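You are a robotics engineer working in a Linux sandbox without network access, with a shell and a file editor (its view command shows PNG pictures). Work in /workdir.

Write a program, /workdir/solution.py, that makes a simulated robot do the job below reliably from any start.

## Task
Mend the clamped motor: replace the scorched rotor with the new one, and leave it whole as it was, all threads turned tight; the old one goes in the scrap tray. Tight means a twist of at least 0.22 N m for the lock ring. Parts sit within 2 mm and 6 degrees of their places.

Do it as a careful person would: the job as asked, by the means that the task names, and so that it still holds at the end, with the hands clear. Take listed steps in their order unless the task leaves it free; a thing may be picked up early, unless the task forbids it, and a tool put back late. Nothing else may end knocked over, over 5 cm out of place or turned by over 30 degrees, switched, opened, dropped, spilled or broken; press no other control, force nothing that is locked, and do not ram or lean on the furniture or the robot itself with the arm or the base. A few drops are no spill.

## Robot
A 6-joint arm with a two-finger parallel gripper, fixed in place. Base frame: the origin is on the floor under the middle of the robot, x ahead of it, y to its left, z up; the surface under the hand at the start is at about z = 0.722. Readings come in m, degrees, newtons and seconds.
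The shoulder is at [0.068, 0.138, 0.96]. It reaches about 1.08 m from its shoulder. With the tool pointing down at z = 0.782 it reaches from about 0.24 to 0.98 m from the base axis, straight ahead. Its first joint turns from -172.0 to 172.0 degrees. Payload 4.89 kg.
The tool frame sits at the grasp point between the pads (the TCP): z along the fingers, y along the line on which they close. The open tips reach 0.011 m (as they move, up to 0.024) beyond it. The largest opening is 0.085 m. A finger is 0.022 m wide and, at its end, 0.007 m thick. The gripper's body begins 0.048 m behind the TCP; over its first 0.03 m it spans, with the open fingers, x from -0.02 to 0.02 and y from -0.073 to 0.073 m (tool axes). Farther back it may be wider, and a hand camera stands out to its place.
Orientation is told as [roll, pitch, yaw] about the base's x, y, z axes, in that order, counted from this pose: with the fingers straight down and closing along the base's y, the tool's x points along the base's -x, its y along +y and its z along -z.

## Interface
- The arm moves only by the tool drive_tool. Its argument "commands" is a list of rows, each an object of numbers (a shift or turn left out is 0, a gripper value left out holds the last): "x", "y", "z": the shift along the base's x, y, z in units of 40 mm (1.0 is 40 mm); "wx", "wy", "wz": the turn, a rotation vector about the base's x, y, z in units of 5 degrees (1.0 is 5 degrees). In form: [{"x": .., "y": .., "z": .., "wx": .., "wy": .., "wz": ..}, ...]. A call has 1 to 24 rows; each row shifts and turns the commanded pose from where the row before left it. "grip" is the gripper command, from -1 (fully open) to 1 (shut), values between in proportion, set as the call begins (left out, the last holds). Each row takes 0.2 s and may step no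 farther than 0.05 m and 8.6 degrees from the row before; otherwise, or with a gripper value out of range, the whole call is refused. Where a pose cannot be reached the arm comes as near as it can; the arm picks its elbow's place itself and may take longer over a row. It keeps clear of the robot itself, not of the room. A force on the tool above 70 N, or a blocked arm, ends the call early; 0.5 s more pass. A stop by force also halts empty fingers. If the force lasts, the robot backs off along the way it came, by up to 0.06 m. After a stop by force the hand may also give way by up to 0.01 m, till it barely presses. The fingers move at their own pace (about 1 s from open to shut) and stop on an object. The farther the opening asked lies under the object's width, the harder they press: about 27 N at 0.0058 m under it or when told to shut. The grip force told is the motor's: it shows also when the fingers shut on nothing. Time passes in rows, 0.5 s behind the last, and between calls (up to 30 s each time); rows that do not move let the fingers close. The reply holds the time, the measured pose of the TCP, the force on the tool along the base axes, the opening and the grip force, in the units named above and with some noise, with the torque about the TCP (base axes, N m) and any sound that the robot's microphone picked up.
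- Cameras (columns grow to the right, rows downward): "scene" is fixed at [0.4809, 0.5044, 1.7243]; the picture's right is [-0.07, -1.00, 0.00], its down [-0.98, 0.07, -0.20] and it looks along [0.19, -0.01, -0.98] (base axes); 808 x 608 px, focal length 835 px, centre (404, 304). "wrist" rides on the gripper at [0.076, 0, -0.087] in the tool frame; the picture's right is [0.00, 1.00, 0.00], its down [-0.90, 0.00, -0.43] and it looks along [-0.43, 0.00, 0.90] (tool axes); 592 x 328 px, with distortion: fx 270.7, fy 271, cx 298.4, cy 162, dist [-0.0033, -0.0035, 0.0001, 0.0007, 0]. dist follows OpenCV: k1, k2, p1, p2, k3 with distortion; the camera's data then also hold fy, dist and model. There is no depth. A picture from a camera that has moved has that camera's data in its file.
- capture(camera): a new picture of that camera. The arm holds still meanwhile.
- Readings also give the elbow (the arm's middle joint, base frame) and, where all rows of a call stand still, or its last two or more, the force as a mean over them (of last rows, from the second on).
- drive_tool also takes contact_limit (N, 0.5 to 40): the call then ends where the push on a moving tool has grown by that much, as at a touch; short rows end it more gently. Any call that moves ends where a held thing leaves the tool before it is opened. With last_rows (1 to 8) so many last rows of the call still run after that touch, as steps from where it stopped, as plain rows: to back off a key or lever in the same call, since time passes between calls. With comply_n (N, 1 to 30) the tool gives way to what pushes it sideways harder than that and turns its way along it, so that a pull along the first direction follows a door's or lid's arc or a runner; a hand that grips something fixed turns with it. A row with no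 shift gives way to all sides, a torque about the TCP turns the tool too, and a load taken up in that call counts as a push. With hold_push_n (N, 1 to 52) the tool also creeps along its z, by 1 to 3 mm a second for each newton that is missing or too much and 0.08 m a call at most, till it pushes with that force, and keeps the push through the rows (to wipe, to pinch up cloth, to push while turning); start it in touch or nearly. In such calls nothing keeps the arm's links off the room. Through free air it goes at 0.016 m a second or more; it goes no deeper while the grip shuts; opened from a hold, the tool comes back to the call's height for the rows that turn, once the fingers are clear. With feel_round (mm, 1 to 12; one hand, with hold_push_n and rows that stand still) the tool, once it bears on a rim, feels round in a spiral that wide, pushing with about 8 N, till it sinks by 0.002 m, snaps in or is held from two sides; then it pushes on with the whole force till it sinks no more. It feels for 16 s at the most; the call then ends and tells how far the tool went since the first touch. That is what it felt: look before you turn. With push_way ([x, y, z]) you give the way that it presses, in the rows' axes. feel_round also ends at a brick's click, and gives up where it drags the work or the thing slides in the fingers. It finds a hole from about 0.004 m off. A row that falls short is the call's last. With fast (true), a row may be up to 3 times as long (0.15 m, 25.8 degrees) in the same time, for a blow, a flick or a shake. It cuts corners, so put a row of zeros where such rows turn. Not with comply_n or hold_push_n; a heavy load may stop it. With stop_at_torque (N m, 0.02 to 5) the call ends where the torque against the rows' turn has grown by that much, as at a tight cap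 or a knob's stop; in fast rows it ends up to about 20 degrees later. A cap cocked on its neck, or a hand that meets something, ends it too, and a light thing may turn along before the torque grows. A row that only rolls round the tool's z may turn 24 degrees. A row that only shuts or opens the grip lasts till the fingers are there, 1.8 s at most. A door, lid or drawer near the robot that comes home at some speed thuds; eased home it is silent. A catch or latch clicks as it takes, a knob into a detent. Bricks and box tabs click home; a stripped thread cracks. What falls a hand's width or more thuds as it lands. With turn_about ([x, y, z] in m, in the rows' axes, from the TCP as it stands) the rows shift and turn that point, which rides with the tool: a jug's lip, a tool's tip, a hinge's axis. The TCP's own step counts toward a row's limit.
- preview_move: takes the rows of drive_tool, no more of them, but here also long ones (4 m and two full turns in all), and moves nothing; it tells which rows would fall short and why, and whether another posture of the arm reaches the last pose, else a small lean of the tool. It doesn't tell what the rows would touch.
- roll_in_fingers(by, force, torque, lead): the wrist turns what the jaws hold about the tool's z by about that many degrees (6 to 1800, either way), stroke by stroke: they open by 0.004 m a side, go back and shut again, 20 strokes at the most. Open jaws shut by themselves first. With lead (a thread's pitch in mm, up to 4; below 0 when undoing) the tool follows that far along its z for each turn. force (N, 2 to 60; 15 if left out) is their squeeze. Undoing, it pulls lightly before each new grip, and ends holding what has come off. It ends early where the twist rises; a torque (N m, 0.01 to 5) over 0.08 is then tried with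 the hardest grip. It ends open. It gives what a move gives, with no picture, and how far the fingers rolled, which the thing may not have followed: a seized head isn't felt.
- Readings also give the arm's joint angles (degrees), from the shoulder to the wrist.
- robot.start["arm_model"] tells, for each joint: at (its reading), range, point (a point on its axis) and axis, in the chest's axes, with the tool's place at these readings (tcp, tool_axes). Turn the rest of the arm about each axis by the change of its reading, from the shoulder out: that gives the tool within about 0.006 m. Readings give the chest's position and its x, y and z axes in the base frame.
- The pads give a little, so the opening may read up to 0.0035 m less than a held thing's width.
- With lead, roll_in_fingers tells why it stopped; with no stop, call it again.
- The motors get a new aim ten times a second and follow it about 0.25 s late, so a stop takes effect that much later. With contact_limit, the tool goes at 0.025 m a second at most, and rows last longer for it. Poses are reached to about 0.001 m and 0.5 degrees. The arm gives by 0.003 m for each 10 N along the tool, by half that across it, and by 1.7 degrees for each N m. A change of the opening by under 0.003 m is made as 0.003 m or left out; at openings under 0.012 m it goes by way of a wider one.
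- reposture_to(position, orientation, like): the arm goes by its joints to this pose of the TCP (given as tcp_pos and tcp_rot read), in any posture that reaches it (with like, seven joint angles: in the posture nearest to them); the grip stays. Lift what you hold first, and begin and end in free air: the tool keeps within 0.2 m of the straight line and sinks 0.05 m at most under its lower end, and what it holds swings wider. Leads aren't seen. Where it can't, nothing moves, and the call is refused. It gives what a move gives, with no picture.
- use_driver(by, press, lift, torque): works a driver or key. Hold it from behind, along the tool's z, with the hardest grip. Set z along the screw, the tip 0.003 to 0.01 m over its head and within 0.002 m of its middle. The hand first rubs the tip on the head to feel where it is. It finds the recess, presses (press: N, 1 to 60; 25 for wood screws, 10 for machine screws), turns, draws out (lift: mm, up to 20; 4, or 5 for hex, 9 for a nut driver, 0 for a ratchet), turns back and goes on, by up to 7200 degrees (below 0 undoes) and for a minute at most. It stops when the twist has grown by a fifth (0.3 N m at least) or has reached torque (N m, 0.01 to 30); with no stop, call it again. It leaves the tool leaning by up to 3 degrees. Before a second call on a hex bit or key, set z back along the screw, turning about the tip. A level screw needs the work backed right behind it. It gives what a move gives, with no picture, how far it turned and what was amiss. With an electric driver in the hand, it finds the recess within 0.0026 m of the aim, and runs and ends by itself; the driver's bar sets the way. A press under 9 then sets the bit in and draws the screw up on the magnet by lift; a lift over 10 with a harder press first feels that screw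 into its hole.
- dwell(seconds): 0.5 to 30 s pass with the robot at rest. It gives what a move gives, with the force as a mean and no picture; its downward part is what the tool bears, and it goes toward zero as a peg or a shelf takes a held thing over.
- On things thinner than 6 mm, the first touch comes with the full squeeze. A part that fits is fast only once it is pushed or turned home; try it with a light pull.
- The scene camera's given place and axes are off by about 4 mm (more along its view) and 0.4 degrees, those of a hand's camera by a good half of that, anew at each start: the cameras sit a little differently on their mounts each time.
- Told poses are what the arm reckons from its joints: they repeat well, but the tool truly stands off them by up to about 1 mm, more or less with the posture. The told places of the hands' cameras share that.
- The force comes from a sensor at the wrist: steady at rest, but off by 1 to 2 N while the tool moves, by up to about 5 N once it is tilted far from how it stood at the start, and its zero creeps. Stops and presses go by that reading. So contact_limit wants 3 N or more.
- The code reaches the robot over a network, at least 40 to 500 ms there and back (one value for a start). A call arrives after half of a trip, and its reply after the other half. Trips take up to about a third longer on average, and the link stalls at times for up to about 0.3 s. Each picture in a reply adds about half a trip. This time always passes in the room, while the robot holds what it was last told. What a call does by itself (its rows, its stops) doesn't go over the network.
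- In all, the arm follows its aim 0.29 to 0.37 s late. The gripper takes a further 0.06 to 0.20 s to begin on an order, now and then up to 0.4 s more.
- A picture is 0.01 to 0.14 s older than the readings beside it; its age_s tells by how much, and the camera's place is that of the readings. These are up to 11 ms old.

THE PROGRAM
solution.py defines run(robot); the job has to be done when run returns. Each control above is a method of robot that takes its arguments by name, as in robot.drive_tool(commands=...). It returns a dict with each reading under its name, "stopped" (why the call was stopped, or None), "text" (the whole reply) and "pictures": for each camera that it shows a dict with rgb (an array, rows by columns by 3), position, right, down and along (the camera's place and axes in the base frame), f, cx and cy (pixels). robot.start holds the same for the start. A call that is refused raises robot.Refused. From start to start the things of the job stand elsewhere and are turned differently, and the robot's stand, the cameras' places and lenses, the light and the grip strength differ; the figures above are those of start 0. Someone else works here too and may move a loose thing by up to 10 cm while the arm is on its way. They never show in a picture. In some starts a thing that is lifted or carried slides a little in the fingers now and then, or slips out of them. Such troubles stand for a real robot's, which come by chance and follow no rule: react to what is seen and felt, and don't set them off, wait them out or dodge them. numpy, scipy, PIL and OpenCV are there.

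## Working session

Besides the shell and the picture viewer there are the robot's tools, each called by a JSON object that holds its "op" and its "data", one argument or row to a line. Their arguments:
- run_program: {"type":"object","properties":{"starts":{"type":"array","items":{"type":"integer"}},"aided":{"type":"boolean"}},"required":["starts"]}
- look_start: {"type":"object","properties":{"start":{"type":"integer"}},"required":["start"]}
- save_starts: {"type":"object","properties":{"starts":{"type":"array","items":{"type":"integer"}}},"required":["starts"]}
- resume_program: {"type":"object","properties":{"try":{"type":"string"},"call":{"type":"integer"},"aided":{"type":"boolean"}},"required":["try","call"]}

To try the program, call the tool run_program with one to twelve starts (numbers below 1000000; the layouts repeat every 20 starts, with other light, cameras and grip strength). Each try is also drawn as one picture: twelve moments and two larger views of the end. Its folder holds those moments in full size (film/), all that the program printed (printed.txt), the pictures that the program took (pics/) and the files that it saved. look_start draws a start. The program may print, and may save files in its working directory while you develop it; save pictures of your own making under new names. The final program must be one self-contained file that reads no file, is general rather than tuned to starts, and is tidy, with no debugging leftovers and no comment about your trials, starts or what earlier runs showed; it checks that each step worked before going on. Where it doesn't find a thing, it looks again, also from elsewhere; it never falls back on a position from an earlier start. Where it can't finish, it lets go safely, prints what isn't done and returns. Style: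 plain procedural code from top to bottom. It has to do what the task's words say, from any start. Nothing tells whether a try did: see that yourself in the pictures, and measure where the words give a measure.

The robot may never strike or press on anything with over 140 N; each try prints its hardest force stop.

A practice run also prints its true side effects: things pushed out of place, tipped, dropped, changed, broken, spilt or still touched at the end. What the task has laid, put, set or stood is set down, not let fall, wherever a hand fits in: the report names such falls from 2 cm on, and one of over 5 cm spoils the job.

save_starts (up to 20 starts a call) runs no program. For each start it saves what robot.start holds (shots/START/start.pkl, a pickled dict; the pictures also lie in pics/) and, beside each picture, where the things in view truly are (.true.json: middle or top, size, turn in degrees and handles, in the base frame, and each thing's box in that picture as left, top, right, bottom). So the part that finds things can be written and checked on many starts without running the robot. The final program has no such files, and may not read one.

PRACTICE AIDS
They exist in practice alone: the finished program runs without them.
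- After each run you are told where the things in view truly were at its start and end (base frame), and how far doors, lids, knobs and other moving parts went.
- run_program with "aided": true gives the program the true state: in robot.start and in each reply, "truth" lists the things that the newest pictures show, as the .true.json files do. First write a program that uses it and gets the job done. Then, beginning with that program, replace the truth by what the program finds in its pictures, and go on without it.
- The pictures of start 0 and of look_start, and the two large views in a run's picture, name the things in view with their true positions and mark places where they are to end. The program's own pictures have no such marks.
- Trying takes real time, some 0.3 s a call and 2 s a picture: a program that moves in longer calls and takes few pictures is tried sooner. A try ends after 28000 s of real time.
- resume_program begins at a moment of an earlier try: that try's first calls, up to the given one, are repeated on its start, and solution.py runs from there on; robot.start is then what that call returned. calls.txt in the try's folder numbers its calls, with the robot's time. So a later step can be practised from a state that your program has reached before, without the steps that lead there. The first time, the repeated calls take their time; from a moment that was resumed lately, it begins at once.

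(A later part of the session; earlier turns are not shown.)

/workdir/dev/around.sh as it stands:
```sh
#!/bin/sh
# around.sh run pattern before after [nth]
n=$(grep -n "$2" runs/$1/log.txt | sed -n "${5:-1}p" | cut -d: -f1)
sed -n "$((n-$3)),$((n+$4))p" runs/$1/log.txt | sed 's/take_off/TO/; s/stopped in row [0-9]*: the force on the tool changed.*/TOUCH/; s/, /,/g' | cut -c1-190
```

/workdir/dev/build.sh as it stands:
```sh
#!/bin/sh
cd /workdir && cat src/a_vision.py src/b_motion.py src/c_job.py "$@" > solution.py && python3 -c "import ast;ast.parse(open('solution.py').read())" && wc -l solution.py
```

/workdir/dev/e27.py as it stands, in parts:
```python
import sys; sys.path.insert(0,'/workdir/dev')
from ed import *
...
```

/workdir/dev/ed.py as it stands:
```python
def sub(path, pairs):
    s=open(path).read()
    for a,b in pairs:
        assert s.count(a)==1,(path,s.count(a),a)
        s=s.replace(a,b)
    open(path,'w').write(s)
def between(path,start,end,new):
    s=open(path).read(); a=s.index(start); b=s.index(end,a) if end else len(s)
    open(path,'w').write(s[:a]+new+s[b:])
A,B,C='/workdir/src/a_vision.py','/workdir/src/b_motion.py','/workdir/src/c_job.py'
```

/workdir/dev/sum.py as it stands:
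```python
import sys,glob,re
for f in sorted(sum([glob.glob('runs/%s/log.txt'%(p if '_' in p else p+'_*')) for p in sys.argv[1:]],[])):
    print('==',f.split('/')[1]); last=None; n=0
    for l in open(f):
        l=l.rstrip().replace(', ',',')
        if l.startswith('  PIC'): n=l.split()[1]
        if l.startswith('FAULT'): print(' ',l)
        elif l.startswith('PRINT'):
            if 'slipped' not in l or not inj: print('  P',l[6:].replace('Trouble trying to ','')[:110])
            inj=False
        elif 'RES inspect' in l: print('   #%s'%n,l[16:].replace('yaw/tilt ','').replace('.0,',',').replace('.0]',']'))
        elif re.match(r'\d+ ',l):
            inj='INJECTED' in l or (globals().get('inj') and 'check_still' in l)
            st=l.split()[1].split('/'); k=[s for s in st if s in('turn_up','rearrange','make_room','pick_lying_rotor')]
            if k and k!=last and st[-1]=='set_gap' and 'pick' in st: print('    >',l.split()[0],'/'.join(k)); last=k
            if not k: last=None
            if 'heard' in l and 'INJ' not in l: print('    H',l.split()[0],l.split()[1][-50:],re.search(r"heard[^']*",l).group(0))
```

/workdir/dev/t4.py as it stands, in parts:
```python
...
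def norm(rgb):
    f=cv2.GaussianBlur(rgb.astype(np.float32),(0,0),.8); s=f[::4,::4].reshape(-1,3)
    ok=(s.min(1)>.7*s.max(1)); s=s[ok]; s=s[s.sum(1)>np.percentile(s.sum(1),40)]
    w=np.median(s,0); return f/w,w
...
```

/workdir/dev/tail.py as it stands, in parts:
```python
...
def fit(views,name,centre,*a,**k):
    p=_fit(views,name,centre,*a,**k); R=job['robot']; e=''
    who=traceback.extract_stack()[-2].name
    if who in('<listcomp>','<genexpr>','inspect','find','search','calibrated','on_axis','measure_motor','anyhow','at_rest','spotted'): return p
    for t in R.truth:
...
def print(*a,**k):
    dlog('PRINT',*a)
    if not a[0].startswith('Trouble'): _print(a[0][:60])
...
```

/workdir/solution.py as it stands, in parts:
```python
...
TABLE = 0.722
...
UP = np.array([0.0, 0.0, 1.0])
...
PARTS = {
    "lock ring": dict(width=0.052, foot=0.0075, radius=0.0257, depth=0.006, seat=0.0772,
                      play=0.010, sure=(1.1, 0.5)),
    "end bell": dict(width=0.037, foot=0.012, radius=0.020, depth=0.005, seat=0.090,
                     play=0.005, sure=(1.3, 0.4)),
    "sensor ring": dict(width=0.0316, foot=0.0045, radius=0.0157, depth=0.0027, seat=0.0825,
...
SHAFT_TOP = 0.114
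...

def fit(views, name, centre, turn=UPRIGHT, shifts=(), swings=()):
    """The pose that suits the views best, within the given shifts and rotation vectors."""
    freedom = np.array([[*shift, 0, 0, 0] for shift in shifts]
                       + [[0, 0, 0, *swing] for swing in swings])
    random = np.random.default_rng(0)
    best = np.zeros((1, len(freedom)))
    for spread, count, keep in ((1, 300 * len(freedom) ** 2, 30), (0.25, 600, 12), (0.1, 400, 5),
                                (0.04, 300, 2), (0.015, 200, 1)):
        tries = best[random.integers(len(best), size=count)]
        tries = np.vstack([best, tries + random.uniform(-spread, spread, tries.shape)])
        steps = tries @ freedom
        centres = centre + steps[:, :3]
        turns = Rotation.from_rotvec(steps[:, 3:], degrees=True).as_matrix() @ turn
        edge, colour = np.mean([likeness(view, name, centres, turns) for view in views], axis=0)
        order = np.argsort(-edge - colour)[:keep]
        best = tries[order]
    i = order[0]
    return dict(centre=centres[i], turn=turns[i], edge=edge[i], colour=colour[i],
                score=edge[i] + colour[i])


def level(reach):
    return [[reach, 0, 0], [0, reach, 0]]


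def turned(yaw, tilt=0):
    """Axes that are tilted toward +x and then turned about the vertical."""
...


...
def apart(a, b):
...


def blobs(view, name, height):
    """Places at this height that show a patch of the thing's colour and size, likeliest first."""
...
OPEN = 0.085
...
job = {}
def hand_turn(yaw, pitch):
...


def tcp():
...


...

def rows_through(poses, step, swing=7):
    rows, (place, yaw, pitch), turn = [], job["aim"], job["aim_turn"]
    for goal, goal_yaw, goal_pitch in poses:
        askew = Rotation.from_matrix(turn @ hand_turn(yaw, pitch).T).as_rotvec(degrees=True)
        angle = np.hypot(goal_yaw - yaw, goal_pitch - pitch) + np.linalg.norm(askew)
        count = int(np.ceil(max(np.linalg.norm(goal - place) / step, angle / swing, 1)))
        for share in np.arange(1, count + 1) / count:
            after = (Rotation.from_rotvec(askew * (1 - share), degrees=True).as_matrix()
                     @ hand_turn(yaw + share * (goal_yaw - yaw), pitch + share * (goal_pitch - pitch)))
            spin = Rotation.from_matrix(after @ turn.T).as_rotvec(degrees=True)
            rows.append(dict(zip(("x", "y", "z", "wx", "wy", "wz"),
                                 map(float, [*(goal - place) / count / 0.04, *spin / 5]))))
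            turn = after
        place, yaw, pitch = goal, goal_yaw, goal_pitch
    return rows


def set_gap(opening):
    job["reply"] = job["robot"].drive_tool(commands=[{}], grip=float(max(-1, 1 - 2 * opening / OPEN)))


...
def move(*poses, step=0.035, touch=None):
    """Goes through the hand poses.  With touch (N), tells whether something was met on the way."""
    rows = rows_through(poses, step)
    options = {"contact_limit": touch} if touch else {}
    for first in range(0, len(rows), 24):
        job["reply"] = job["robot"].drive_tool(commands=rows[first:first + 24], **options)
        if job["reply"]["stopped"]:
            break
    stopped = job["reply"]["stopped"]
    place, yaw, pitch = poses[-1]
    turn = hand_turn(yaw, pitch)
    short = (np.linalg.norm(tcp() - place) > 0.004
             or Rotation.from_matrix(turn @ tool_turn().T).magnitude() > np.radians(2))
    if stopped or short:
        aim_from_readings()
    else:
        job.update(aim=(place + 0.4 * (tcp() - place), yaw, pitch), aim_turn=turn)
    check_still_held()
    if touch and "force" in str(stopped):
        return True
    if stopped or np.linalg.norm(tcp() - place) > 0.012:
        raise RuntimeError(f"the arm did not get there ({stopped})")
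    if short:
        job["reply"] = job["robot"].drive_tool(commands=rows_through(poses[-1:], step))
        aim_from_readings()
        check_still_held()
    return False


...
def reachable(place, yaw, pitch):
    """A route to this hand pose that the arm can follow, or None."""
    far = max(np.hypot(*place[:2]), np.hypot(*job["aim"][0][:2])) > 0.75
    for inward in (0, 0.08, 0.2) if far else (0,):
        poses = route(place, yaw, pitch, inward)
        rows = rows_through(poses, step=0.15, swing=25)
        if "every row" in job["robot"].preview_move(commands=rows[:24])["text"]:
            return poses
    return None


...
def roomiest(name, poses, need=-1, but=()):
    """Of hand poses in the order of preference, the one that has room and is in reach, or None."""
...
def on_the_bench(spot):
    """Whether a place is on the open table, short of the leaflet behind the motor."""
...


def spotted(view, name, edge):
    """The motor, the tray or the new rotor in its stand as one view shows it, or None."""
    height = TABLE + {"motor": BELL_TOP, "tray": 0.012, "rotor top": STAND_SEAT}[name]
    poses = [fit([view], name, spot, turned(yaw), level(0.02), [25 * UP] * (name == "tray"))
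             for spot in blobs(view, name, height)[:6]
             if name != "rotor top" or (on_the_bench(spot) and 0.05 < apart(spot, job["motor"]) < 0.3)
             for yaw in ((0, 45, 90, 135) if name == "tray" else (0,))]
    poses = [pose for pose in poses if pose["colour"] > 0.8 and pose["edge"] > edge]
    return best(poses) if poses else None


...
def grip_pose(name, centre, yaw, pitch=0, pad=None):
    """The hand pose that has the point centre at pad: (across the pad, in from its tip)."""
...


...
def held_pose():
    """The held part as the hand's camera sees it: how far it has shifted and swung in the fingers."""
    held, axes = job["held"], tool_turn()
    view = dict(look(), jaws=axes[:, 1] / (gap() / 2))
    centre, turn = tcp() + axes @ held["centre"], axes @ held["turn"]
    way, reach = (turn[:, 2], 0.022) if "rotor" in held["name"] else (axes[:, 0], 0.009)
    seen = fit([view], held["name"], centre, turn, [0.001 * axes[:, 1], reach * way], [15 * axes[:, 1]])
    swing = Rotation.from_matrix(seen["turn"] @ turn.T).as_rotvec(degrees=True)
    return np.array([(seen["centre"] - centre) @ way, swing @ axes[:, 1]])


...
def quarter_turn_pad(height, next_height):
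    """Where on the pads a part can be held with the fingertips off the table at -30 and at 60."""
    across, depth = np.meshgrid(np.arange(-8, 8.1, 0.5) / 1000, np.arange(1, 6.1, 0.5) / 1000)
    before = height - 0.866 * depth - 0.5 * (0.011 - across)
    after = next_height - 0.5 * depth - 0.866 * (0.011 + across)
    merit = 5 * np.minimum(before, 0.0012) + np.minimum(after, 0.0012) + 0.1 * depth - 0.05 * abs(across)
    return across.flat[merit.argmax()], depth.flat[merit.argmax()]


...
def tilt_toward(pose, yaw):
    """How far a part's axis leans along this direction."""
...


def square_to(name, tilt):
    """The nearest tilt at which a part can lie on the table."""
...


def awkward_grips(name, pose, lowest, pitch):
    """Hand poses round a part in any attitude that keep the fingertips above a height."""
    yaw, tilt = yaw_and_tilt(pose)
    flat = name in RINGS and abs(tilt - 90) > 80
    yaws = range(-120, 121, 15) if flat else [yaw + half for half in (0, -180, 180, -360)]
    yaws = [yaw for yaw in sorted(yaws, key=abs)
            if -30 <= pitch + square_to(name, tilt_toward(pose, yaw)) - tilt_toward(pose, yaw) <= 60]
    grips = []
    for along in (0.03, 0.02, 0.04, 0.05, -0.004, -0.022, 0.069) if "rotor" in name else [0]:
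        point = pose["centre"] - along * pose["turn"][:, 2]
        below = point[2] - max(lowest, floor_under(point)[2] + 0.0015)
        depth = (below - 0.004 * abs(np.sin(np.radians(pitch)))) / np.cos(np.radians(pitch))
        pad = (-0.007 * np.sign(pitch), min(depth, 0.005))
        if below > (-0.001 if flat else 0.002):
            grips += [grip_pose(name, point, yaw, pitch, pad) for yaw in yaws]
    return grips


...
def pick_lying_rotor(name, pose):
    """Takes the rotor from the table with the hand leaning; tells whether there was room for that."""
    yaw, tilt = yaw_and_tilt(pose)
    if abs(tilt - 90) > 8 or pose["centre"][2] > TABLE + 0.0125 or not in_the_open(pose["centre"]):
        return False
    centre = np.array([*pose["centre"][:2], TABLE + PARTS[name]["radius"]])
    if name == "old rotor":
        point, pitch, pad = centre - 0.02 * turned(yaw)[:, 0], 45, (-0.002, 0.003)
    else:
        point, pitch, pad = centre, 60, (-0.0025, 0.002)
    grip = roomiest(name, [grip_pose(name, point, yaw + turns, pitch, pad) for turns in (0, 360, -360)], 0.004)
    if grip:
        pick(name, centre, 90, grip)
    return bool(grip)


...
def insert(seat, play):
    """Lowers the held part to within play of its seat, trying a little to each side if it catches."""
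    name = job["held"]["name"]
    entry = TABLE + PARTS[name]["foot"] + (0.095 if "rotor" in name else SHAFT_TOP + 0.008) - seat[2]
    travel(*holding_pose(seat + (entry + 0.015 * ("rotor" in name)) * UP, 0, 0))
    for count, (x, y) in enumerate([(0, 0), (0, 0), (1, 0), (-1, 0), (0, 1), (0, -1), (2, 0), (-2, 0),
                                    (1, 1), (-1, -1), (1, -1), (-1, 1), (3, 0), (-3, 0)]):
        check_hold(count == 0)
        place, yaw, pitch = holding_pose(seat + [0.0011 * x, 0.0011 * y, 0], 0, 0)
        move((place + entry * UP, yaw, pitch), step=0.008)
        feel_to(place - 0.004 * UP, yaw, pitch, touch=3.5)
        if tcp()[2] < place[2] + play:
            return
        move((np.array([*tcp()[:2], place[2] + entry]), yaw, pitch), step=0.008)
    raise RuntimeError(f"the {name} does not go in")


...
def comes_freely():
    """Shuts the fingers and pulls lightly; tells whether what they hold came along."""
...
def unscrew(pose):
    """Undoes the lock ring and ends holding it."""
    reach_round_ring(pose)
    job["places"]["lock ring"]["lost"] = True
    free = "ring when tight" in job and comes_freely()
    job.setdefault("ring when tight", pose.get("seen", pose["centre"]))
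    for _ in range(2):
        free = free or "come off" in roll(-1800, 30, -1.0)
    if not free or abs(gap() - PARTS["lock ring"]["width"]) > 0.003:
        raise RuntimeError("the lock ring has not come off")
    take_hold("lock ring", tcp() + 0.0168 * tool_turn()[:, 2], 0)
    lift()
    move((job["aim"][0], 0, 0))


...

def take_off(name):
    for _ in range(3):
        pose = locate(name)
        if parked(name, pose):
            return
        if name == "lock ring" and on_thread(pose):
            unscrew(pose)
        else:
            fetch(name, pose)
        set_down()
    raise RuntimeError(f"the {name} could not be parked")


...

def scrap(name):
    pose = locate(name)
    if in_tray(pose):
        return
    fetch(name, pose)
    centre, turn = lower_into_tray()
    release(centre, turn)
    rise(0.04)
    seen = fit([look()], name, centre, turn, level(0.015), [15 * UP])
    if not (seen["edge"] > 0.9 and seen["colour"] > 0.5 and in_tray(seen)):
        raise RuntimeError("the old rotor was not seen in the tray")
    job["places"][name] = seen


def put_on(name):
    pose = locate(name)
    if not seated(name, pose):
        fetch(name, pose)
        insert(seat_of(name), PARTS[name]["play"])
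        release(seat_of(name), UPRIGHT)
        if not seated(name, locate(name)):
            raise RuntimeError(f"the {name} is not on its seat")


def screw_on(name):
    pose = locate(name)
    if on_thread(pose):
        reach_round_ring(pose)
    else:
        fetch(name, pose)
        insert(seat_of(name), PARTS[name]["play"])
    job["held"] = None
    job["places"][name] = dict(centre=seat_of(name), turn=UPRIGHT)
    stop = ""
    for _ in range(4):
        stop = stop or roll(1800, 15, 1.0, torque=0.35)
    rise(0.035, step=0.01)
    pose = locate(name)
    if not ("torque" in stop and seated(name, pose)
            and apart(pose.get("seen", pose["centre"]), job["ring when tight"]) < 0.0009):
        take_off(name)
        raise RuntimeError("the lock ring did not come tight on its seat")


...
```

```bash
cd /workdir && cat > dev/e28.py <<'EOF'
import sys; sys.path.insert(0,'/workdir/dev')
from ed import *
sub(B,[("""            after = (Rotation.from_rotvec(askew * (1 - share), degrees=True).as_matrix()
                     @ hand_turn(yaw + share * (goal_yaw - yaw), pitch + share * (goal_pitch - pitch)))
""","""            after = hand_turn(yaw + share * (goal_yaw - yaw), pitch + share * (goal_pitch - pitch))
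            after = Rotation.from_rotvec(askew * (1 - share), degrees=True).as_matrix() @ after
"""),
("""def rows_through(poses, step, swing=7):
""","""def rows_through(poses, step, swing=7):
    \"\"\"The rows of drive_tool that lead through the hand poses, none longer than step or swing.\"\"\"
"""),
("""    job["reply"] = job["robot"].drive_tool(commands=[{}], grip=float(max(-1, 1 - 2 * opening / OPEN)))
""","""    grip = float(max(-1, 1 - 2 * opening / OPEN))
    job["reply"] = job["robot"].drive_tool(commands=[{}], grip=grip)
"""),
("""    poses = [fit([view], name, spot, turned(yaw), level(0.02), [25 * UP] * (name == "tray"))
             for spot in blobs(view, name, height)[:6]
             if name != "rotor top" or (on_the_bench(spot) and 0.05 < apart(spot, job["motor"]) < 0.3)
             for yaw in ((0, 45, 90, 135) if name == "tray" else (0,))]
""","""    spots = blobs(view, name, height)[:6]
    if name == "rotor top":
        spots = [spot for spot in spots
                 if on_the_bench(spot) and 0.05 < apart(spot, job["motor"]) < 0.3]
    yaws, swings = ((0, 45, 90, 135), [25 * UP]) if name == "tray" else ((0,), [])
    poses = [fit([view], name, spot, turned(yaw), level(0.02), swings)
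             for spot in spots for yaw in yaws]
"""),
])
sub(C,[("""The held part as the hand's camera sees it: how far it has shifted and swung in the fingers.""",
"""How far the hand's camera shows the held part shifted and swung in the fingers."""),
("""    seen = fit([view], held["name"], centre, turn, [0.001 * axes[:, 1], reach * way], [15 * axes[:, 1]])
""","""    seen = fit([view], held["name"], centre, turn, shifts=[0.001 * axes[:, 1], reach * way],
               swings=[15 * axes[:, 1]])
"""),
("""    merit = 5 * np.minimum(before, 0.0012) + np.minimum(after, 0.0012) + 0.1 * depth - 0.05 * abs(across)
""","""    merit = (5 * np.minimum(before, 0.0012) + np.minimum(after, 0.0012)
             + 0.1 * depth - 0.05 * abs(across))
"""),
("""    yaws = [yaw for yaw in sorted(yaws, key=abs)
            if -30 <= pitch + square_to(name, tilt_toward(pose, yaw)) - tilt_toward(pose, yaw) <= 60]
""","""    leans = {yaw: tilt_toward(pose, yaw) for yaw in sorted(yaws, key=abs)}
    yaws = [yaw for yaw, lean in leans.items() if -30 <= pitch + square_to(name, lean) - lean <= 60]
"""),
("""Takes the rotor from the table with the hand leaning; tells whether there was room for that.""",
"""Takes the rotor from the table with the hand leaning; tells whether there was room."""),
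("""    grip = roomiest(name, [grip_pose(name, point, yaw + turns, pitch, pad) for turns in (0, 360, -360)], 0.004)
""","""    grips = [grip_pose(name, point, yaw + turns, pitch, pad) for turns in (0, 360, -360)]
    grip = roomiest(name, grips, need=0.004)
"""),
("""Lowers the held part to within play of its seat, trying a little to each side if it catches.""",
"""Lowers the held part to within play of its seat, trying to each side if it catches."""),
("""    entry = TABLE + PARTS[name]["foot"] + (0.095 if "rotor" in name else SHAFT_TOP + 0.008) - seat[2]
""","""    mouth = TABLE + (0.095 if "rotor" in name else SHAFT_TOP + 0.008)
    entry = mouth + PARTS[name]["foot"] - seat[2]
"""),
("""    for count, (x, y) in enumerate([(0, 0), (0, 0), (1, 0), (-1, 0), (0, 1), (0, -1), (2, 0), (-2, 0),
                                    (1, 1), (-1, -1), (1, -1), (-1, 1), (3, 0), (-3, 0)]):
""","""    asides = [(0, 0), (0, 0), (1, 0), (-1, 0), (0, 1), (0, -1), (2, 0), (-2, 0),
              (1, 1), (-1, -1), (1, -1), (-1, 1), (3, 0), (-3, 0)]
    for count, (x, y) in enumerate(asides):
"""),
("""    free = "ring when tight" in job and comes_freely()
""","""    turned_before = "ring when tight" in job
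    free = turned_before and comes_freely()
"""),
("""def take_off(name):
""","""def take_off(name):
    \"\"\"Takes a ring off the motor and ends when it is seen standing on the table.\"\"\"
"""),
("""def scrap(name):
""","""def scrap(name):
    \"\"\"Draws the old rotor out, lays it in the tray and looks whether it lies there.\"\"\"
"""),
("""def put_on(name):
""","""def put_on(name):
    \"\"\"Puts a part into the motor and looks whether it is on its seat.\"\"\"
"""),
("""def screw_on(name):
""","""def screw_on(name):
    \"\"\"Turns the lock ring until the twist is reached, and looks whether it is as low as before.\"\"\"
"""),
])
EOF
python3 dev/e28.py && dev/build.sh && awk 'length>100{print FILENAME":"FNR": "$0}' src/*.py; python3 - <<'EOF'
import ast,builtins
t=ast.parse(open('/workdir/solution.py').read())
G={n.name for n in t.body if isinstance(n,ast.FunctionDef)}|{x.id for n in t.body if isinstance(n,ast.Assign) for x in n.targets}|{(a.asname or a.name) for n in t.body if isinstance(n,(ast.Import,ast.ImportFrom)) for a in n.names}
for f in t.body:
    if isinstance(f,ast.FunctionDef):
        st={n.id for n in ast.walk(f) if isinstance(n,ast.Name) and isinstance(n.ctx,ast.Store)}|{a.arg for a in ast.walk(f) if isinstance(a,ast.arg)}|{n.name for n in ast.walk(f) if isinstance(n,(ast.FunctionDef,ast.ExceptHandler)) and n is not f}
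        ld={n.id for n in ast.walk(f) if isinstance(n,ast.Name) and isinstance(n.ctx,ast.Load)}
        if st-ld-{'_'}: print(f.name,'unused',st-ld-{'_'})
        if ld-st-G-set(dir(builtins)): print(f.name,'undefined',ld-st-G-set(dir(builtins)))
        if st&G: print(f.name,'shadows',st&G)
EOF
sed -i "s/^FAULT = .*/FAULT = dict(p=0.4, tumble=0.3, most=3, only=['spacer','sensor ring','lock ring','end bell'], seed=4)/" dev/tail.py; dev/build.sh dev/tail.py
```

```text
1354 solution.py
fit shadows {'best'}
1423 solution.py
```

{"op": "run_program", "data": {
  "starts": [12,13,14,15,17,18,19,5,7,9],
  "aided": true
}}

```text
start 12: the program ran to its end; ended at 862 s after 370 calls; force stops 0; side effects: none; picture: runs/026_start12/film.png
truly, at the start (base frame, m): new rotor middle [0.765, 0.265, 0.778], turned -90.0 degrees; end bell middle [0.685, 0.4, 0.812], turned -90.0 degrees; lock ring middle [0.685, 0.4, 0.799], turned -90.0 degrees; scorched rotor middle [0.685, 0.4, 0.784], turned -90.0 degrees; scrap tray top [0.698, 0.59, 0.726], turned -66.0 degrees; spur retainer middle [0.66, 0.083, 0.729], turned -90.0 degrees; small red bearing middle [0.63, 0.025, 0.726], turned -90.0 degrees; large blue bearing middle [0.69, 0.025, 0.726], turned -90.0 degrees; small red bearing middle [0.63, -0.033, 0.726], turned -90.0 degrees; large blue bearing middle [0.69, -0.033, 0.726], turned -90.0 degrees; gearbox cover middle [0.77, 0.035, 0.737], turned -90.0 degrees
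truly, at the end (base frame, m): new rotor middle [0.685, 0.4, 0.784], turned -90.0 degrees; end bell middle [0.685, 0.4, 0.812], turned -90.0 degrees; lock ring middle [0.685, 0.4, 0.799], turned 121.0 degrees; scorched rotor middle [0.694, 0.592, 0.736], turned 114.0 degrees; scrap tray top [0.698, 0.59, 0.726], turned -66.0 degrees; scrap tray middle [0.698, 0.59, 0.734], turned -66.0 degrees; motor leaflet middle [0.953, 0.394, 0.855], turned -92.0 degrees; spur retainer middle [0.66, 0.083, 0.729], turned -90.0 degrees; gearbox cover middle [0.77, 0.035, 0.737], turned -90.0 degrees; large blue bearing middle [0.69, 0.025, 0.726], turned -90.0 degrees; small red bearing middle [0.63, 0.025, 0.726], turned -90.0 degrees
The motor is mended.

start 13: the program ran to its end; ended at 521 s after 219 calls; force stops 0; side effects: none; picture: runs/026_start13/film.png
truly, at the start (base frame, m): new rotor middle [0.715, 0.265, 0.778], turned -90.0 degrees; end bell middle [0.635, 0.4, 0.812], turned -90.0 degrees; lock ring middle [0.635, 0.4, 0.799], turned -90.0 degrees; scorched rotor middle [0.635, 0.4, 0.784], turned -90.0 degrees; scrap tray top [0.607, 0.52, 0.726], turned -71.0 degrees; spur retainer middle [0.61, 0.083, 0.729], turned -90.0 degrees; scrap tray middle [0.607, 0.52, 0.734], turned -71.0 degrees; small red bearing middle [0.58, 0.025, 0.726], turned -90.0 degrees; large blue bearing middle [0.64, 0.025, 0.726], turned -90.0 degrees; gearbox cover middle [0.72, 0.035, 0.737], turned -90.0 degrees
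truly, at the end (base frame, m): new rotor middle [0.635, 0.4, 0.784], turned -90.0 degrees; end bell middle [0.635, 0.4, 0.812], turned -90.0 degrees; lock ring middle [0.635, 0.4, 0.799], turned -118.0 degrees; scorched rotor middle [0.604, 0.52, 0.736], turned 108.0 degrees; scrap tray top [0.609, 0.52, 0.726], turned -71.0 degrees; scrap tray middle [0.609, 0.52, 0.734], turned -71.0 degrees; motor leaflet middle [0.947, 0.32, 0.855], turned -91.0 degrees; spur retainer middle [0.61, 0.083, 0.729], turned -90.0 degrees; gearbox cover middle [0.72, 0.035, 0.737], turned -90.0 degrees; large blue bearing middle [0.64, 0.025, 0.726], turned -90.0 degrees; small red bearing middle [0.58, 0.025, 0.726], turned -90.0 degrees
The motor is mended.

start 14: the program ran to its end; ended at 1039 s after 516 calls; force stops 0; side effects: none; picture: runs/026_start14/film.png
truly, at the start (base frame, m): new rotor middle [0.865, 0.315, 0.778], turned -90.0 degrees; end bell middle [0.785, 0.45, 0.812], turned -90.0 degrees; lock ring middle [0.785, 0.45, 0.799], turned -90.0 degrees; scorched rotor middle [0.785, 0.45, 0.784], turned -90.0 degrees; scrap tray top [0.835, 0.612, 0.726], turned -105.0 degrees
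truly, at the end (base frame, m): new rotor middle [0.785, 0.45, 0.784], turned -90.0 degrees; end bell middle [0.785, 0.45, 0.812], turned -123.0 degrees; lock ring middle [0.785, 0.45, 0.799], turned -128.0 degrees; scorched rotor middle [0.835, 0.612, 0.736], turned 76.0 degrees; scrap tray top [0.835, 0.612, 0.726], turned -105.0 degrees; scrap tray middle [0.835, 0.612, 0.734], turned -105.0 degrees; motor leaflet middle [1.073, 0.404, 0.855], turned -95.0 degrees; spur retainer middle [0.76, 0.133, 0.729], turned -90.0 degrees; gearbox cover middle [0.87, 0.085, 0.737], turned -90.0 degrees; large blue bearing middle [0.79, 0.075, 0.726], turned -90.0 degrees
The motor is mended.

start 15: the program ran to its end; ended at 1000 s after 456 calls; force stops 0; side effects: none; picture: runs/026_start15/film.png
truly, at the start (base frame, m): new rotor middle [0.715, 0.215, 0.778], turned -90.0 degrees; end bell middle [0.635, 0.35, 0.812], turned -90.0 degrees; lock ring middle [0.635, 0.35, 0.799], turned -90.0 degrees; scorched rotor middle [0.635, 0.35, 0.784], turned -90.0 degrees; scrap tray top [0.576, 0.48, 0.726], turned -100.0 degrees; scrap tray middle [0.576, 0.48, 0.734], turned -100.0 degrees
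truly, at the end (base frame, m): new rotor middle [0.635, 0.35, 0.784], turned -90.0 degrees; end bell middle [0.635, 0.35, 0.812], turned 34.0 degrees; lock ring middle [0.635, 0.35, 0.799], turned -121.0 degrees; scorched rotor middle [0.571, 0.474, 0.736], turned 78.0 degrees; scrap tray top [0.576, 0.481, 0.726], turned -101.0 degrees; scrap tray middle [0.576, 0.481, 0.734], turned -101.0 degrees; motor leaflet middle [0.916, 0.323, 0.855], turned -90.0 degrees; spur retainer middle [0.61, 0.033, 0.729], turned -90.0 degrees; gearbox cover middle [0.72, -0.015, 0.737], turned -90.0 degrees; large blue bearing middle [0.64, -0.025, 0.726], turned -90.0 degrees; small red bearing middle [0.58, -0.025, 0.726], turned -90.0 degrees
The motor is mended.

start 17: the program ran to its end; ended at 576 s after 281 calls; force stops 0; side effects: none; picture: runs/026_start17/film.png
truly, at the start (base frame, m): new rotor middle [0.865, 0.165, 0.778], turned -90.0 degrees; end bell middle [0.785, 0.3, 0.812], turned -90.0 degrees; lock ring middle [0.785, 0.3, 0.799], turned -90.0 degrees; scorched rotor middle [0.785, 0.3, 0.784], turned -90.0 degrees; scrap tray top [0.82, 0.461, 0.726], turned -77.0 degrees; spur retainer middle [0.76, -0.017, 0.729], turned -90.0 degrees; small red bearing middle [0.73, -0.075, 0.726], turned -90.0 degrees; small red bearing middle [0.73, -0.133, 0.726], turned -90.0 degrees; large blue bearing middle [0.79, -0.075, 0.726], turned -90.0 degrees; large blue bearing middle [0.79, -0.133, 0.726], turned -90.0 degrees; gearbox cover middle [0.87, -0.065, 0.737], turned -90.0 degrees
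truly, at the end (base frame, m): new rotor middle [0.785, 0.3, 0.784], turned -90.0 degrees; end bell middle [0.785, 0.3, 0.812], turned -90.0 degrees; lock ring middle [0.785, 0.3, 0.799], turned -101.0 degrees; scorched rotor middle [0.827, 0.455, 0.736], turned 104.0 degrees; scrap tray top [0.82, 0.461, 0.726], turned -77.0 degrees; scrap tray middle [0.82, 0.461, 0.734], turned -77.0 degrees; motor leaflet middle [1.039, 0.231, 0.855], turned -89.0 degrees; spur retainer middle [0.76, -0.017, 0.729], turned -90.0 degrees; gearbox cover middle [0.87, -0.065, 0.737], turned -90.0 degrees; large blue bearing middle [0.79, -0.075, 0.726], turned -90.0 degrees
The motor is mended.

start 18: the program ran to its end; ended at 511 s after 219 calls; force stops 0; side effects: none; picture: runs/026_start18/film.png
truly, at the start (base frame, m): new rotor middle [0.715, 0.215, 0.778], turned -90.0 degrees; end bell middle [0.635, 0.35, 0.812], turned -90.0 degrees; lock ring middle [0.635, 0.35, 0.799], turned -90.0 degrees; scorched rotor middle [0.635, 0.35, 0.784], turned -90.0 degrees; scrap tray top [0.715, 0.503, 0.726], turned -89.0 degrees; spur retainer middle [0.61, 0.033, 0.729], turned -90.0 degrees; small red bearing middle [0.58, -0.025, 0.726], turned -90.0 degrees; large blue bearing middle [0.64, -0.025, 0.726], turned -90.0 degrees; gearbox cover middle [0.72, -0.015, 0.737], turned -90.0 degrees; motor leaflet middle [0.916, 0.357, 0.855], turned -86.0 degrees
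truly, at the end (base frame, m): new rotor middle [0.635, 0.35, 0.784], turned -90.0 degrees; end bell middle [0.635, 0.35, 0.812], turned -90.0 degrees; lock ring middle [0.635, 0.35, 0.799], turned -125.0 degrees; scorched rotor middle [0.715, 0.497, 0.736], turned 90.0 degrees; scrap tray top [0.715, 0.503, 0.726], turned -89.0 degrees; scrap tray middle [0.715, 0.503, 0.734], turned -89.0 degrees; motor leaflet middle [0.916, 0.357, 0.855], turned -86.0 degrees; spur retainer middle [0.61, 0.033, 0.729], turned -90.0 degrees; gearbox cover middle [0.72, -0.015, 0.737], turned -90.0 degrees; large blue bearing middle [0.64, -0.025, 0.726], turned -90.0 degrees; small red bearing middle [0.58, -0.025, 0.726], turned -90.0 degrees
The motor is mended.

start 19: the program ran to its end; ended at 574 s after 245 calls; force stops 0; side effects: none; picture: runs/026_start19/film.png
truly, at the start (base frame, m): new rotor middle [0.765, 0.115, 0.778], turned -90.0 degrees; end bell middle [0.685, 0.25, 0.812], turned -90.0 degrees; lock ring middle [0.685, 0.25, 0.799], turned -90.0 degrees; scorched rotor middle [0.685, 0.25, 0.784], turned -90.0 degrees; scrap tray top [0.734, 0.384, 0.726], turned -93.0 degrees
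truly, at the end (base frame, m): new rotor middle [0.685, 0.25, 0.784], turned -90.0 degrees; end bell middle [0.685, 0.25, 0.812], turned -89.0 degrees; lock ring middle [0.685, 0.25, 0.799], turned -107.0 degrees; scorched rotor middle [0.729, 0.378, 0.736], turned 86.0 degrees; scrap tray top [0.734, 0.385, 0.726], turned -93.0 degrees; scrap tray middle [0.734, 0.385, 0.734], turned -93.0 degrees; motor leaflet middle [0.976, 0.247, 0.855], turned -83.0 degrees; spur retainer middle [0.66, -0.067, 0.729], turned -90.0 degrees; gearbox cover middle [0.77, -0.115, 0.737], turned -90.0 degrees; large blue bearing middle [0.69, -0.125, 0.726], turned -90.0 degrees
The motor is mended.

start 5: the program ran to its end; ended at 690 s after 348 calls; force stops 0; side effects: none; picture: runs/026_start5/film.png
truly, at the start (base frame, m): new rotor middle [0.815, 0.215, 0.778], turned -90.0 degrees; end bell middle [0.735, 0.35, 0.812], turned -90.0 degrees; lock ring middle [0.735, 0.35, 0.799], turned -90.0 degrees; scorched rotor middle [0.735, 0.35, 0.784], turned -90.0 degrees; scrap tray top [0.677, 0.473, 0.726], turned -80.0 degrees
truly, at the end (base frame, m): new rotor middle [0.735, 0.35, 0.784], turned -90.0 degrees; end bell middle [0.735, 0.35, 0.812], turned -125.0 degrees; lock ring middle [0.735, 0.35, 0.799], turned 112.0 degrees; scorched rotor middle [0.676, 0.465, 0.736], turned 99.0 degrees; scrap tray top [0.677, 0.473, 0.726], turned -80.0 degrees; scrap tray middle [0.677, 0.473, 0.734], turned -80.0 degrees; motor leaflet middle [0.99, 0.384, 0.855], turned -88.0 degrees; spur retainer middle [0.71, 0.033, 0.729], turned -90.0 degrees; gearbox cover middle [0.82, -0.015, 0.737], turned -90.0 degrees; large blue bearing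 middle [0.74, -0.025, 0.726], turned -90.0 degrees; small red bearing middle [0.68, -0.025, 0.726], turned -90.0 degrees
The motor is mended.

start 7: the program ran to its end; ended at 556 s after 264 calls; force stops 0; side effects: none; picture: runs/026_start7/film.png
truly, at the start (base frame, m): new rotor middle [0.715, 0.265, 0.778], turned -90.0 degrees; end bell middle [0.635, 0.4, 0.812], turned -90.0 degrees; lock ring middle [0.635, 0.4, 0.799], turned -90.0 degrees; scorched rotor middle [0.635, 0.4, 0.784], turned -90.0 degrees; scrap tray top [0.676, 0.575, 0.726], turned -93.0 degrees; spur retainer middle [0.61, 0.083, 0.729], turned -90.0 degrees; small red bearing middle [0.58, 0.025, 0.726], turned -90.0 degrees; large blue bearing middle [0.64, 0.025, 0.726], turned -90.0 degrees; gearbox cover middle [0.72, 0.035, 0.737], turned -90.0 degrees; small red bearing middle [0.58, -0.033, 0.726], turned -90.0 degrees; large blue bearing middle [0.64, -0.033, 0.726], turned -90.0 degrees
truly, at the end (base frame, m): new rotor middle [0.635, 0.4, 0.784], turned -90.0 degrees; end bell middle [0.635, 0.4, 0.812], turned -175.0 degrees; lock ring middle [0.635, 0.4, 0.799], turned -109.0 degrees; scorched rotor middle [0.678, 0.582, 0.736], turned 87.0 degrees; scrap tray top [0.676, 0.575, 0.726], turned -93.0 degrees; scrap tray middle [0.676, 0.575, 0.734], turned -93.0 degrees; motor leaflet middle [0.928, 0.434, 0.855], turned -79.0 degrees; spur retainer middle [0.61, 0.083, 0.729], turned -90.0 degrees; gearbox cover middle [0.72, 0.035, 0.737], turned -90.0 degrees; large blue bearing middle [0.64, 0.025, 0.726], turned -90.0 degrees
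The motor is mended.

start 9: the program ran to its end; ended at 793 s after 407 calls; force stops 0; side effects: none; picture: runs/026_start9/film.png
truly, at the start (base frame, m): new rotor middle [0.815, 0.165, 0.778], turned -90.0 degrees; end bell middle [0.735, 0.3, 0.812], turned -90.0 degrees; lock ring middle [0.735, 0.3, 0.799], turned -90.0 degrees; scrap tray top [0.898, 0.194, 0.726], turned -180.0 degrees
truly, at the end (base frame, m): new rotor middle [0.735, 0.3, 0.784], turned -90.0 degrees; end bell middle [0.735, 0.3, 0.812], turned -56.0 degrees; lock ring middle [0.735, 0.3, 0.799], turned 75.0 degrees; scorched rotor middle [0.894, 0.193, 0.736], turned 180.0 degrees; scrap tray top [0.899, 0.194, 0.726], turned -180.0 degrees; scrap tray middle [0.899, 0.194, 0.734], turned -180.0 degrees; motor leaflet middle [1.061, 0.29, 0.855], turned -92.0 degrees; spur retainer middle [0.71, -0.017, 0.729], turned -90.0 degrees; gearbox cover middle [0.82, -0.065, 0.737], turned -90.0 degrees; large blue bearing middle [0.74, -0.075, 0.726], turned -90.0 degrees
The motor is mended.
```

```bash
cd /workdir; python3 dev/sum.py 026 | cut -c1-118 | grep -v "^    > \|mended" | head -100
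```

```text
== 026_start12
  FAULT lock ring attempt row 6 of 7 tumble False [0.5722,0.3983,0.7866]
   #15 lock ring [0.572,0.3984,0.7295] [0,0] edge 1.68 col 0.96 true [([0.572,0.399,0.729],0)]
   #19 lock ring [0.491,0.3595,0.7295] [0,0] edge 1.71 col 0.97 true [([0.491,0.36,0.729],0)]
  FAULT spacer attempt row 7 of 7 tumble False [0.5715,0.4619,0.7882]
   #31 spacer [0.5719,0.4584,0.726] [180,0] edge 1.81 col 1.00 true [([0.572,0.459,0.726],0)]
  FAULT sensor ring attempt row 7 of 9 tumble False [0.6839,0.3993,0.8693]
   #47 ('sensor ring',) None at [0.685,0.399,0.804] true []
   #52 sensor ring [0.5303,0.3621,0.7377] [50,90] edge 1.60 col 0.86 true [([0.53,0.363,0.737],90)]
   #57 sensor ring [0.5302,0.3623,0.7377] [50,90] edge 1.81 col 0.87 true [([0.53,0.363,0.737],90)]
   #61 sensor ring [0.5361,0.3088,0.7265] [0,0] edge 1.81 col 0.92 true [([0.536,0.31,0.726],0)]
== 026_start13
== 026_start14
  FAULT end bell attempt row 8 of 9 tumble True [0.6711,0.3624,0.8244]
   #18 end bell [0.6202,0.3646,0.734] [0,180] edge 2.21 col 0.97 true [([0.621,0.365,0.734],180)]
   #22 end bell [0.6336,0.35,0.742] [-91,97] edge 1.73 col 0.55 true [([0.634,0.35,0.742],97)]
   #26 end bell [0.6333,0.3493,0.734] [0,0] edge 2.33 col 0.99 true [([0.634,0.35,0.734],0)]
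   #30 end bell [0.5715,0.4037,0.734] [0,0] edge 2.34 col 0.99 true [([0.572,0.404,0.734],0)]
  FAULT sensor ring attempt row 0 of 7 tumble False [0.6999,0.5063,0.8859]
   #38 ('sensor ring',) None at [0.835,0.448,0.738] true [([0.777,0.458,0.815],81)]
   #40 sensor ring [0.7749,0.4581,0.8166] [135,74] edge 1.56 col 0.78 true [([0.777,0.458,0.815],81)]
   #44 sensor ring [0.6334,0.5412,0.7377] [-95,90] edge 1.72 col 0.85 true [([0.634,0.542,0.738],90)]
   #48 sensor ring [0.6351,0.5374,0.7265] [0,0] edge 1.71 col 0.95 true [([0.636,0.538,0.726],0)]
  P lay the old rotor in the tray: the arm did not get there (None).
   #58 old rotor [0.5775,0.4681,0.7318] [90,90] edge 1.57 col 0.92 true [([0.579,0.468,0.732],90)]
  FAULT spacer attempt row 5 of 10 tumble False [0.7194,0.4296,0.8869]
   #69 spacer [0.6654,0.4137,0.726] [180,0] edge 2.06 col 1.00 true [([0.666,0.414,0.726],0)]
  P put in the spacer: the spacer has shifted in the fingers.
  P put in the spacer: the spacer slipped.
   #75 spacer [0.6206,0.3989,0.726] [180,0] edge 1.85 col 1.00 true [([0.621,0.399,0.726],0)]
== 026_start15
  FAULT sensor ring attempt row 5 of 9 tumble False [0.4608,0.312,0.888]
   #24 sensor ring [0.4718,0.3171,0.7265] [0,0] edge 1.72 col 0.93 true [([0.471,0.316,0.726],0)]
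   #39 spacer [0.4419,0.4672,0.726] [180,0] edge 1.83 col 1.00 true [([0.441,0.466,0.726],0)]
  FAULT end bell attempt row 4 of 10 tumble False [0.5921,0.3157,0.887]
   #51 ('end bell',) None at [0.636,0.35,0.812] true [([0.543,0.256,0.734],180)]
   #54 end bell [0.5435,0.2577,0.734] [0,180] edge 2.13 col 0.95 true [([0.543,0.256,0.734],180)]
   #58 end bell [0.4918,0.2631,0.742] [-90,97] edge 1.55 col 0.47 true [([0.491,0.262,0.742],97)]
    H 296 attempt/put_on/fetch/turn_up/set_down/travel/move heard: thud
  P put in the end bell: the end bell slipped.
   #62 end bell [0.5044,0.2221,0.734] [0,180] edge 2.15 col 0.96 true [([0.503,0.221,0.734],180)]
   #66 end bell [0.4869,0.2646,0.742] [-90,97] edge 1.65 col 0.50 true [([0.486,0.263,0.741],97)]
   #70 end bell [0.4872,0.2646,0.734] [0,0] edge 2.26 col 1.00 true [([0.487,0.263,0.734],0)]
  FAULT lock ring attempt row 5 of 9 tumble True [0.5522,0.3505,0.8871]
   #79 ('lock ring',) None at [0.636,0.35,0.799] true [([0.301,0.349,0.729],0)]
   #84 lock ring [0.3014,0.3508,0.7295] [0,0] edge 1.72 col 0.95 true [([0.301,0.349,0.729],0)]
== 026_start17
  FAULT end bell attempt row 18 of 18 tumble False [0.786,0.3009,0.8826]
   #17 end bell [0.7861,0.3008,0.812] [0,0] edge 2.01 col 1.00 true [([0.785,0.3,0.812],0)]
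  FAULT sensor ring attempt row 0 of 7 tumble False [0.7294,0.3383,0.8846]
   #25 ('sensor ring',) None at [0.824,0.303,0.744] true [([0.785,0.301,0.804],0)]
   #27 sensor ring [0.7861,0.3008,0.8045] [0,0] edge 1.67 col 0.58 true [([0.785,0.301,0.804],0)]
== 026_start18
== 026_start19
  FAULT spacer attempt row 8 of 8 tumble False [0.522,0.2124,0.7886]
   #24 spacer [0.5182,0.2385,0.726] [0,0] edge 1.74 col 1.00 true [([0.518,0.239,0.726],180)]
  FAULT end bell attempt row 10 of 10 tumble False [0.6856,0.2496,0.8736]
   #44 end bell [0.6848,0.2497,0.812] [0,0] edge 1.85 col 1.00 true [([0.685,0.25,0.812],0)]
== 026_start5
  FAULT end bell attempt row 3 of 8 tumble False [0.6221,0.2626,0.887]
   #18 end bell [0.6013,0.2932,0.734] [0,0] edge 1.90 col 1.00 true [([0.601,0.292,0.734],0)]
  FAULT sensor ring attempt row 7 of 19 tumble False [0.7348,0.3506,0.8522]
   #25 sensor ring [0.7352,0.3502,0.8045] [0,0] edge 1.31 col 0.59 true [([0.735,0.35,0.804],0)]
  FAULT spacer attempt row 7 of 8 tumble True [0.5722,0.3872,0.8215]
   #33 ('spacer',) None at [0.89,0.193,0.729] true []
   #35 ('spacer',) None at [0.789,0.52,0.729] true []
   #37 ('spacer',) None at [0.735,0.35,0.814] true []
   #40 spacer [0.5673,0.3914,0.726] [0,0] edge 1.51 col 1.00 true [([0.567,0.391,0.726],180)]
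  P screw the lock ring tight: the lock ring has shifted in the fingers.
   #66 lock ring [0.6231,0.3516,0.7295] [0,0] edge 1.50 col 0.91 true [([0.622,0.351,0.729],0)]
== 026_start7
  FAULT spacer attempt row 8 of 8 tumble True [0.4731,0.4367,0.7896]
   #24 spacer [0.47,0.4391,0.726] [180,0] edge 1.90 col 0.99 true [([0.469,0.44,0.726],0)]
  FAULT end bell attempt row 3 of 9 tumble False [0.5234,0.4735,0.8874]
   #45 end bell [0.5482,0.2886,0.734] [0,0] edge 2.46 col 0.98 true [([0.548,0.29,0.734],0)]
== 026_start9
  FAULT sensor ring attempt row 6 of 8 tumble False [0.6225,0.3751,0.8205]
   #21 sensor ring [0.6223,0.3703,0.7265] [0,0] edge 1.70 col 0.84 true [([0.621,0.37,0.726],0)]
  FAULT end bell attempt row 1 of 10 tumble False [0.623,0.2129,0.887]
   #45 end bell [0.6231,0.2132,0.734] [0,0] edge 2.17 col 0.99 true [([0.622,0.213,0.734],0)]
  P put in the end bell: the end bell slipped.
   #50 end bell [0.6061,0.2379,0.734] [0,0] edge 2.20 col 0.99 true [([0.605,0.237,0.734],0)]
  FAULT lock ring attempt row 6 of 9 tumble False [0.7366,0.3001,0.8875]
   #58 ('lock ring',) None at [0.736,0.3,0.799] true [([0.433,0.301,0.729],180)]
   #68 lock ring [0.4342,0.3015,0.7295] [0,180] edge 1.65 col 0.86 true [([0.433,0.301,0.729],180)]
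   #72 lock ring [0.5847,0.3017,0.7477] [-89,90] edge 1.62 col 0.69 true [([0.583,0.301,0.748],90)]
   #76 lock ring [0.586,0.3006,0.7295] [0,0] edge 1.64 col 0.89 true [([0.585,0.3,0.729],0)]
```

```bash
cd /workdir && dev/around.sh 026_start14 "did not get there" 16 3 | sed 's/attempt.//'; dev/around.sh 026_start15 "Trouble.*end bell slipped" 10 0 2| sed 's/attempt.//'
```

```text
297 TO/set_down/feel_to/move t=617 [0.6218,0.4,0.7484] [0.4,0.1,0.0] F [1.3,0.1,1.2] gap 0.0139 TOUCH
298 TO/set_down/release/set_gap t=618 [0.6218,0.4,0.7484] [0.4,0.1,0.0] F [0.9,0.0,0.9] gap 0.0276  
299 TO/set_down/release/rise/move t=620 [0.6214,0.4,0.7836] [-0.1,0.0,0.0] F [1.1,-0.3,0.3] gap 0.0276  
302 TO/locate/confirm/travel/move t=621 [0.6214,0.4,0.7836] [-0.2,0.0,0.0] F [0.9,-0.2,0.0] gap 0.0276  
  PIC 54 wrist TO/locate/confirm/look
    FIT confirm spacer edge 1.77 col 1.00 [0.6216,0.4001,0.726] tilt 0.0 err [-1.4,0.1,0.0] ttilt 0
305 scrap/locate/confirm/travel/move t=624 [0.7837,0.4492,0.8599] [-0.2,0.1,0.0] F [1.2,0.4,0.4] gap 0.0276  
  PIC 55 wrist scrap/locate/confirm/look
    FIT confirm rotor top edge 1.57 col 0.97 [0.7837,0.4497,0.8035] tilt 0.0 err [-1.3,-0.3,0.0] ttilt 0
309 scrap/fetch/pick/travel/move t=628 [0.7746,0.4494,0.8613] [-0.2,-45.1,0.0] F [-0.3,1.1,1.7] gap 0.0276  
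310 scrap/fetch/pick/feel_to/move t=631 [0.7746,0.4492,0.8265] [-0.2,-45.1,0.0] F [-0.9,0.9,1.4] gap 0.0276  
311 scrap/fetch/pick/set_gap t=633 [0.7746,0.4492,0.8265] [-0.2,-45.1,0.0] F [-1.0,1.2,1.5] gap 0.0161  
312 scrap/fetch/pick/lift/feel_to/move t=638 [0.7754,0.449,0.911] [-0.2,-45.1,0.0] F [-1.3,1.6,-0.5] gap 0.0161  
  PRE would fall short: row 6,7,8 (row 6: joint 3 at its end (1 is at the shoulder); short by 0.02 m and 20.0 degr
317 scrap/lower_into_tray/face_tray/travel/move t=644 [0.7354,0.5729,0.9011] [-0.7,13.0,107.0] F [0.3,0.1,-0.8] gap 0.0161  
318 scrap/lower_into_tray/face_tray/travel/move t=645 [0.7265,0.6005,0.8935] [-8.7,24.2,128.9] F [-0.3,0.8,-1.2] gap 0.0161  
PRINT Trouble trying to lay the old rotor in the tray: the arm did not get there (None).
321 let_go/set_down/travel/move t=649 [0.5719,0.5105,0.7815] [-0.1,44.6,90.0] F [-1.8,-1.2,-1.1] gap 0.0161  
322 let_go/set_down/feel_to/move t=653 [0.5716,0.5101,0.7473] [-0.1,44.7,90.0] F [-1.6,-1.3,0.9] gap 0.0161 TOUCH
323 let_go/set_down/release/set_gap t=654 [0.5716,0.5101,0.7473] [-0.1,44.7,90.0] F [-1.6,-1.0,0.1] gap 0.03  
287 put_on/fetch/turn_up/pick/open_for/set_gap t=594 [0.4916,0.2625,0.8518] [-0.2,0.0,0.0] F [-0.7,0.8,-0.4] gap 0.0512  
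289 put_on/fetch/turn_up/pick/travel/move t=599 [0.4917,0.2487,0.7881] [0.0,-30.1,89.8] F [0.6,0.8,-1.4] gap 0.0512  
290 put_on/fetch/turn_up/pick/feel_to/move t=602 [0.4925,0.249,0.753] [0.0,-30.2,89.9] F [-1.2,0.6,-0.7] gap 0.0512  
291 put_on/fetch/turn_up/pick/set_gap t=604 [0.4925,0.249,0.7532] [0.0,-30.2,89.9] F [-1.0,1.0,-0.5] gap 0.0367  
  PIC 59 wrist put_on/fetch/turn_up/pick/take_hold/held_pose/look
    FIT held_pose end bell edge 2.20 col 0.97 [0.4926,0.2628,0.7418] tilt 97.1 err [1.6,0.8,-0.2] ttilt 97
    RES held_pose () [0.0003,-6.8581]
293 put_on/fetch/turn_up/pick/lift/rise/move t=607 [0.4922,0.2489,0.773] [0.0,-30.2,89.9] F [-0.2,0.3,-1.3] gap 0.0367  
296 put_on/fetch/turn_up/set_down/travel/move t=609 [0.4907,0.2525,0.8872] [-0.1,-17.2,89.7] F [-0.7,0.2,-0.6] gap 0.0056 stopped in row 6: the held thing left the tool; the commande
297 put_on/fetch/turn_up/set_down/travel/move/check_still_held/set_gap t=610 [0.4907,0.2526,0.8872] [-0.2,-17.2,89.7] F [-1.1,1.0,-1.0] gap 0.0  
PRINT Trouble trying to put in the end bell: the end bell slipped.
```

```bash
cd /workdir && cat > dev/e29.py <<'EOF'
import sys; sys.path.insert(0,'/workdir/dev')
from ed import *
sub(B,[("""        job["reply"] = job["robot"].drive_tool(commands=rows[first:first + 24], **options)
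        if job["reply"]["stopped"]:
            break
""","""        batch = rows[first:first + 24]
        end = tcp() + [0.04 * sum(row[axis] for row in batch) for axis in "xyz"]
        job["reply"] = job["robot"].drive_tool(commands=batch, **options)
        if job["reply"]["stopped"] or np.linalg.norm(tcp() - end) > 0.008:
            break
"""),
("""        rows = rows_through(poses, step=0.15, swing=25)
        if "every row" in job["robot"].preview_move(commands=rows[:24])["text"]:
""","""        coarser = max(1, len(rows_through(poses, 0.035)) / (24 - len(poses)))
        rows = rows_through(poses, 0.035 * coarser, 7 * coarser)
        if "every row" in job["robot"].preview_move(commands=rows)["text"]:
"""),
])
s=open(A).read()
a=s.index("def fit("); b=s.index("def level(")
body=s[a:b].replace("    best = np.zeros","    leaders = np.zeros").replace("best[random.integers(len(best), size=count)]","leaders[random.integers(len(leaders), size=count)]").replace("np.vstack([best,","np.vstack([leaders,").replace("best = tries[order]","leaders = tries[order]")
open(A,'w').write(s[:a]+body+s[b:])
EOF
python3 dev/e29.py && dev/build.sh && rm -rf src_027 && cp -r src src_027 && sed -n '/^def fit/,/^def level/p' solution.py; grep -n "print(" solution.py
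```

```text
1357 solution.py
def fit(views, name, centre, turn=UPRIGHT, shifts=(), swings=()):
    """The pose that suits the views best, within the given shifts and rotation vectors."""
    freedom = np.array([[*shift, 0, 0, 0] for shift in shifts]
                       + [[0, 0, 0, *swing] for swing in swings])
    random = np.random.default_rng(0)
    leaders = np.zeros((1, len(freedom)))
    for spread, count, keep in ((1, 300 * len(freedom) ** 2, 30), (0.25, 600, 12), (0.1, 400, 5),
                                (0.04, 300, 2), (0.015, 200, 1)):
        tries = leaders[random.integers(len(leaders), size=count)]
        tries = np.vstack([leaders, tries + random.uniform(-spread, spread, tries.shape)])
        steps = tries @ freedom
        centres = centre + steps[:, :3]
        turns = Rotation.from_rotvec(steps[:, 3:], degrees=True).as_matrix() @ turn
        edge, colour = np.mean([likeness(view, name, centres, turns) for view in views], axis=0)
        order = np.argsort(-edge - colour)[:keep]
        leaders = tries[order]
    i = order[0]
    return dict(centre=centres[i], turn=turns[i], edge=edge[i], colour=colour[i],
                score=edge[i] + colour[i])


def level(reach):
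1332:            print(f"Trouble trying to {text}: {trouble}.")
1356:            print(f"Trouble taking the hand away: {trouble}.")
1357:    print(f"Not done: {'; '.join(undone)}." if undone else "The motor is mended.")
```

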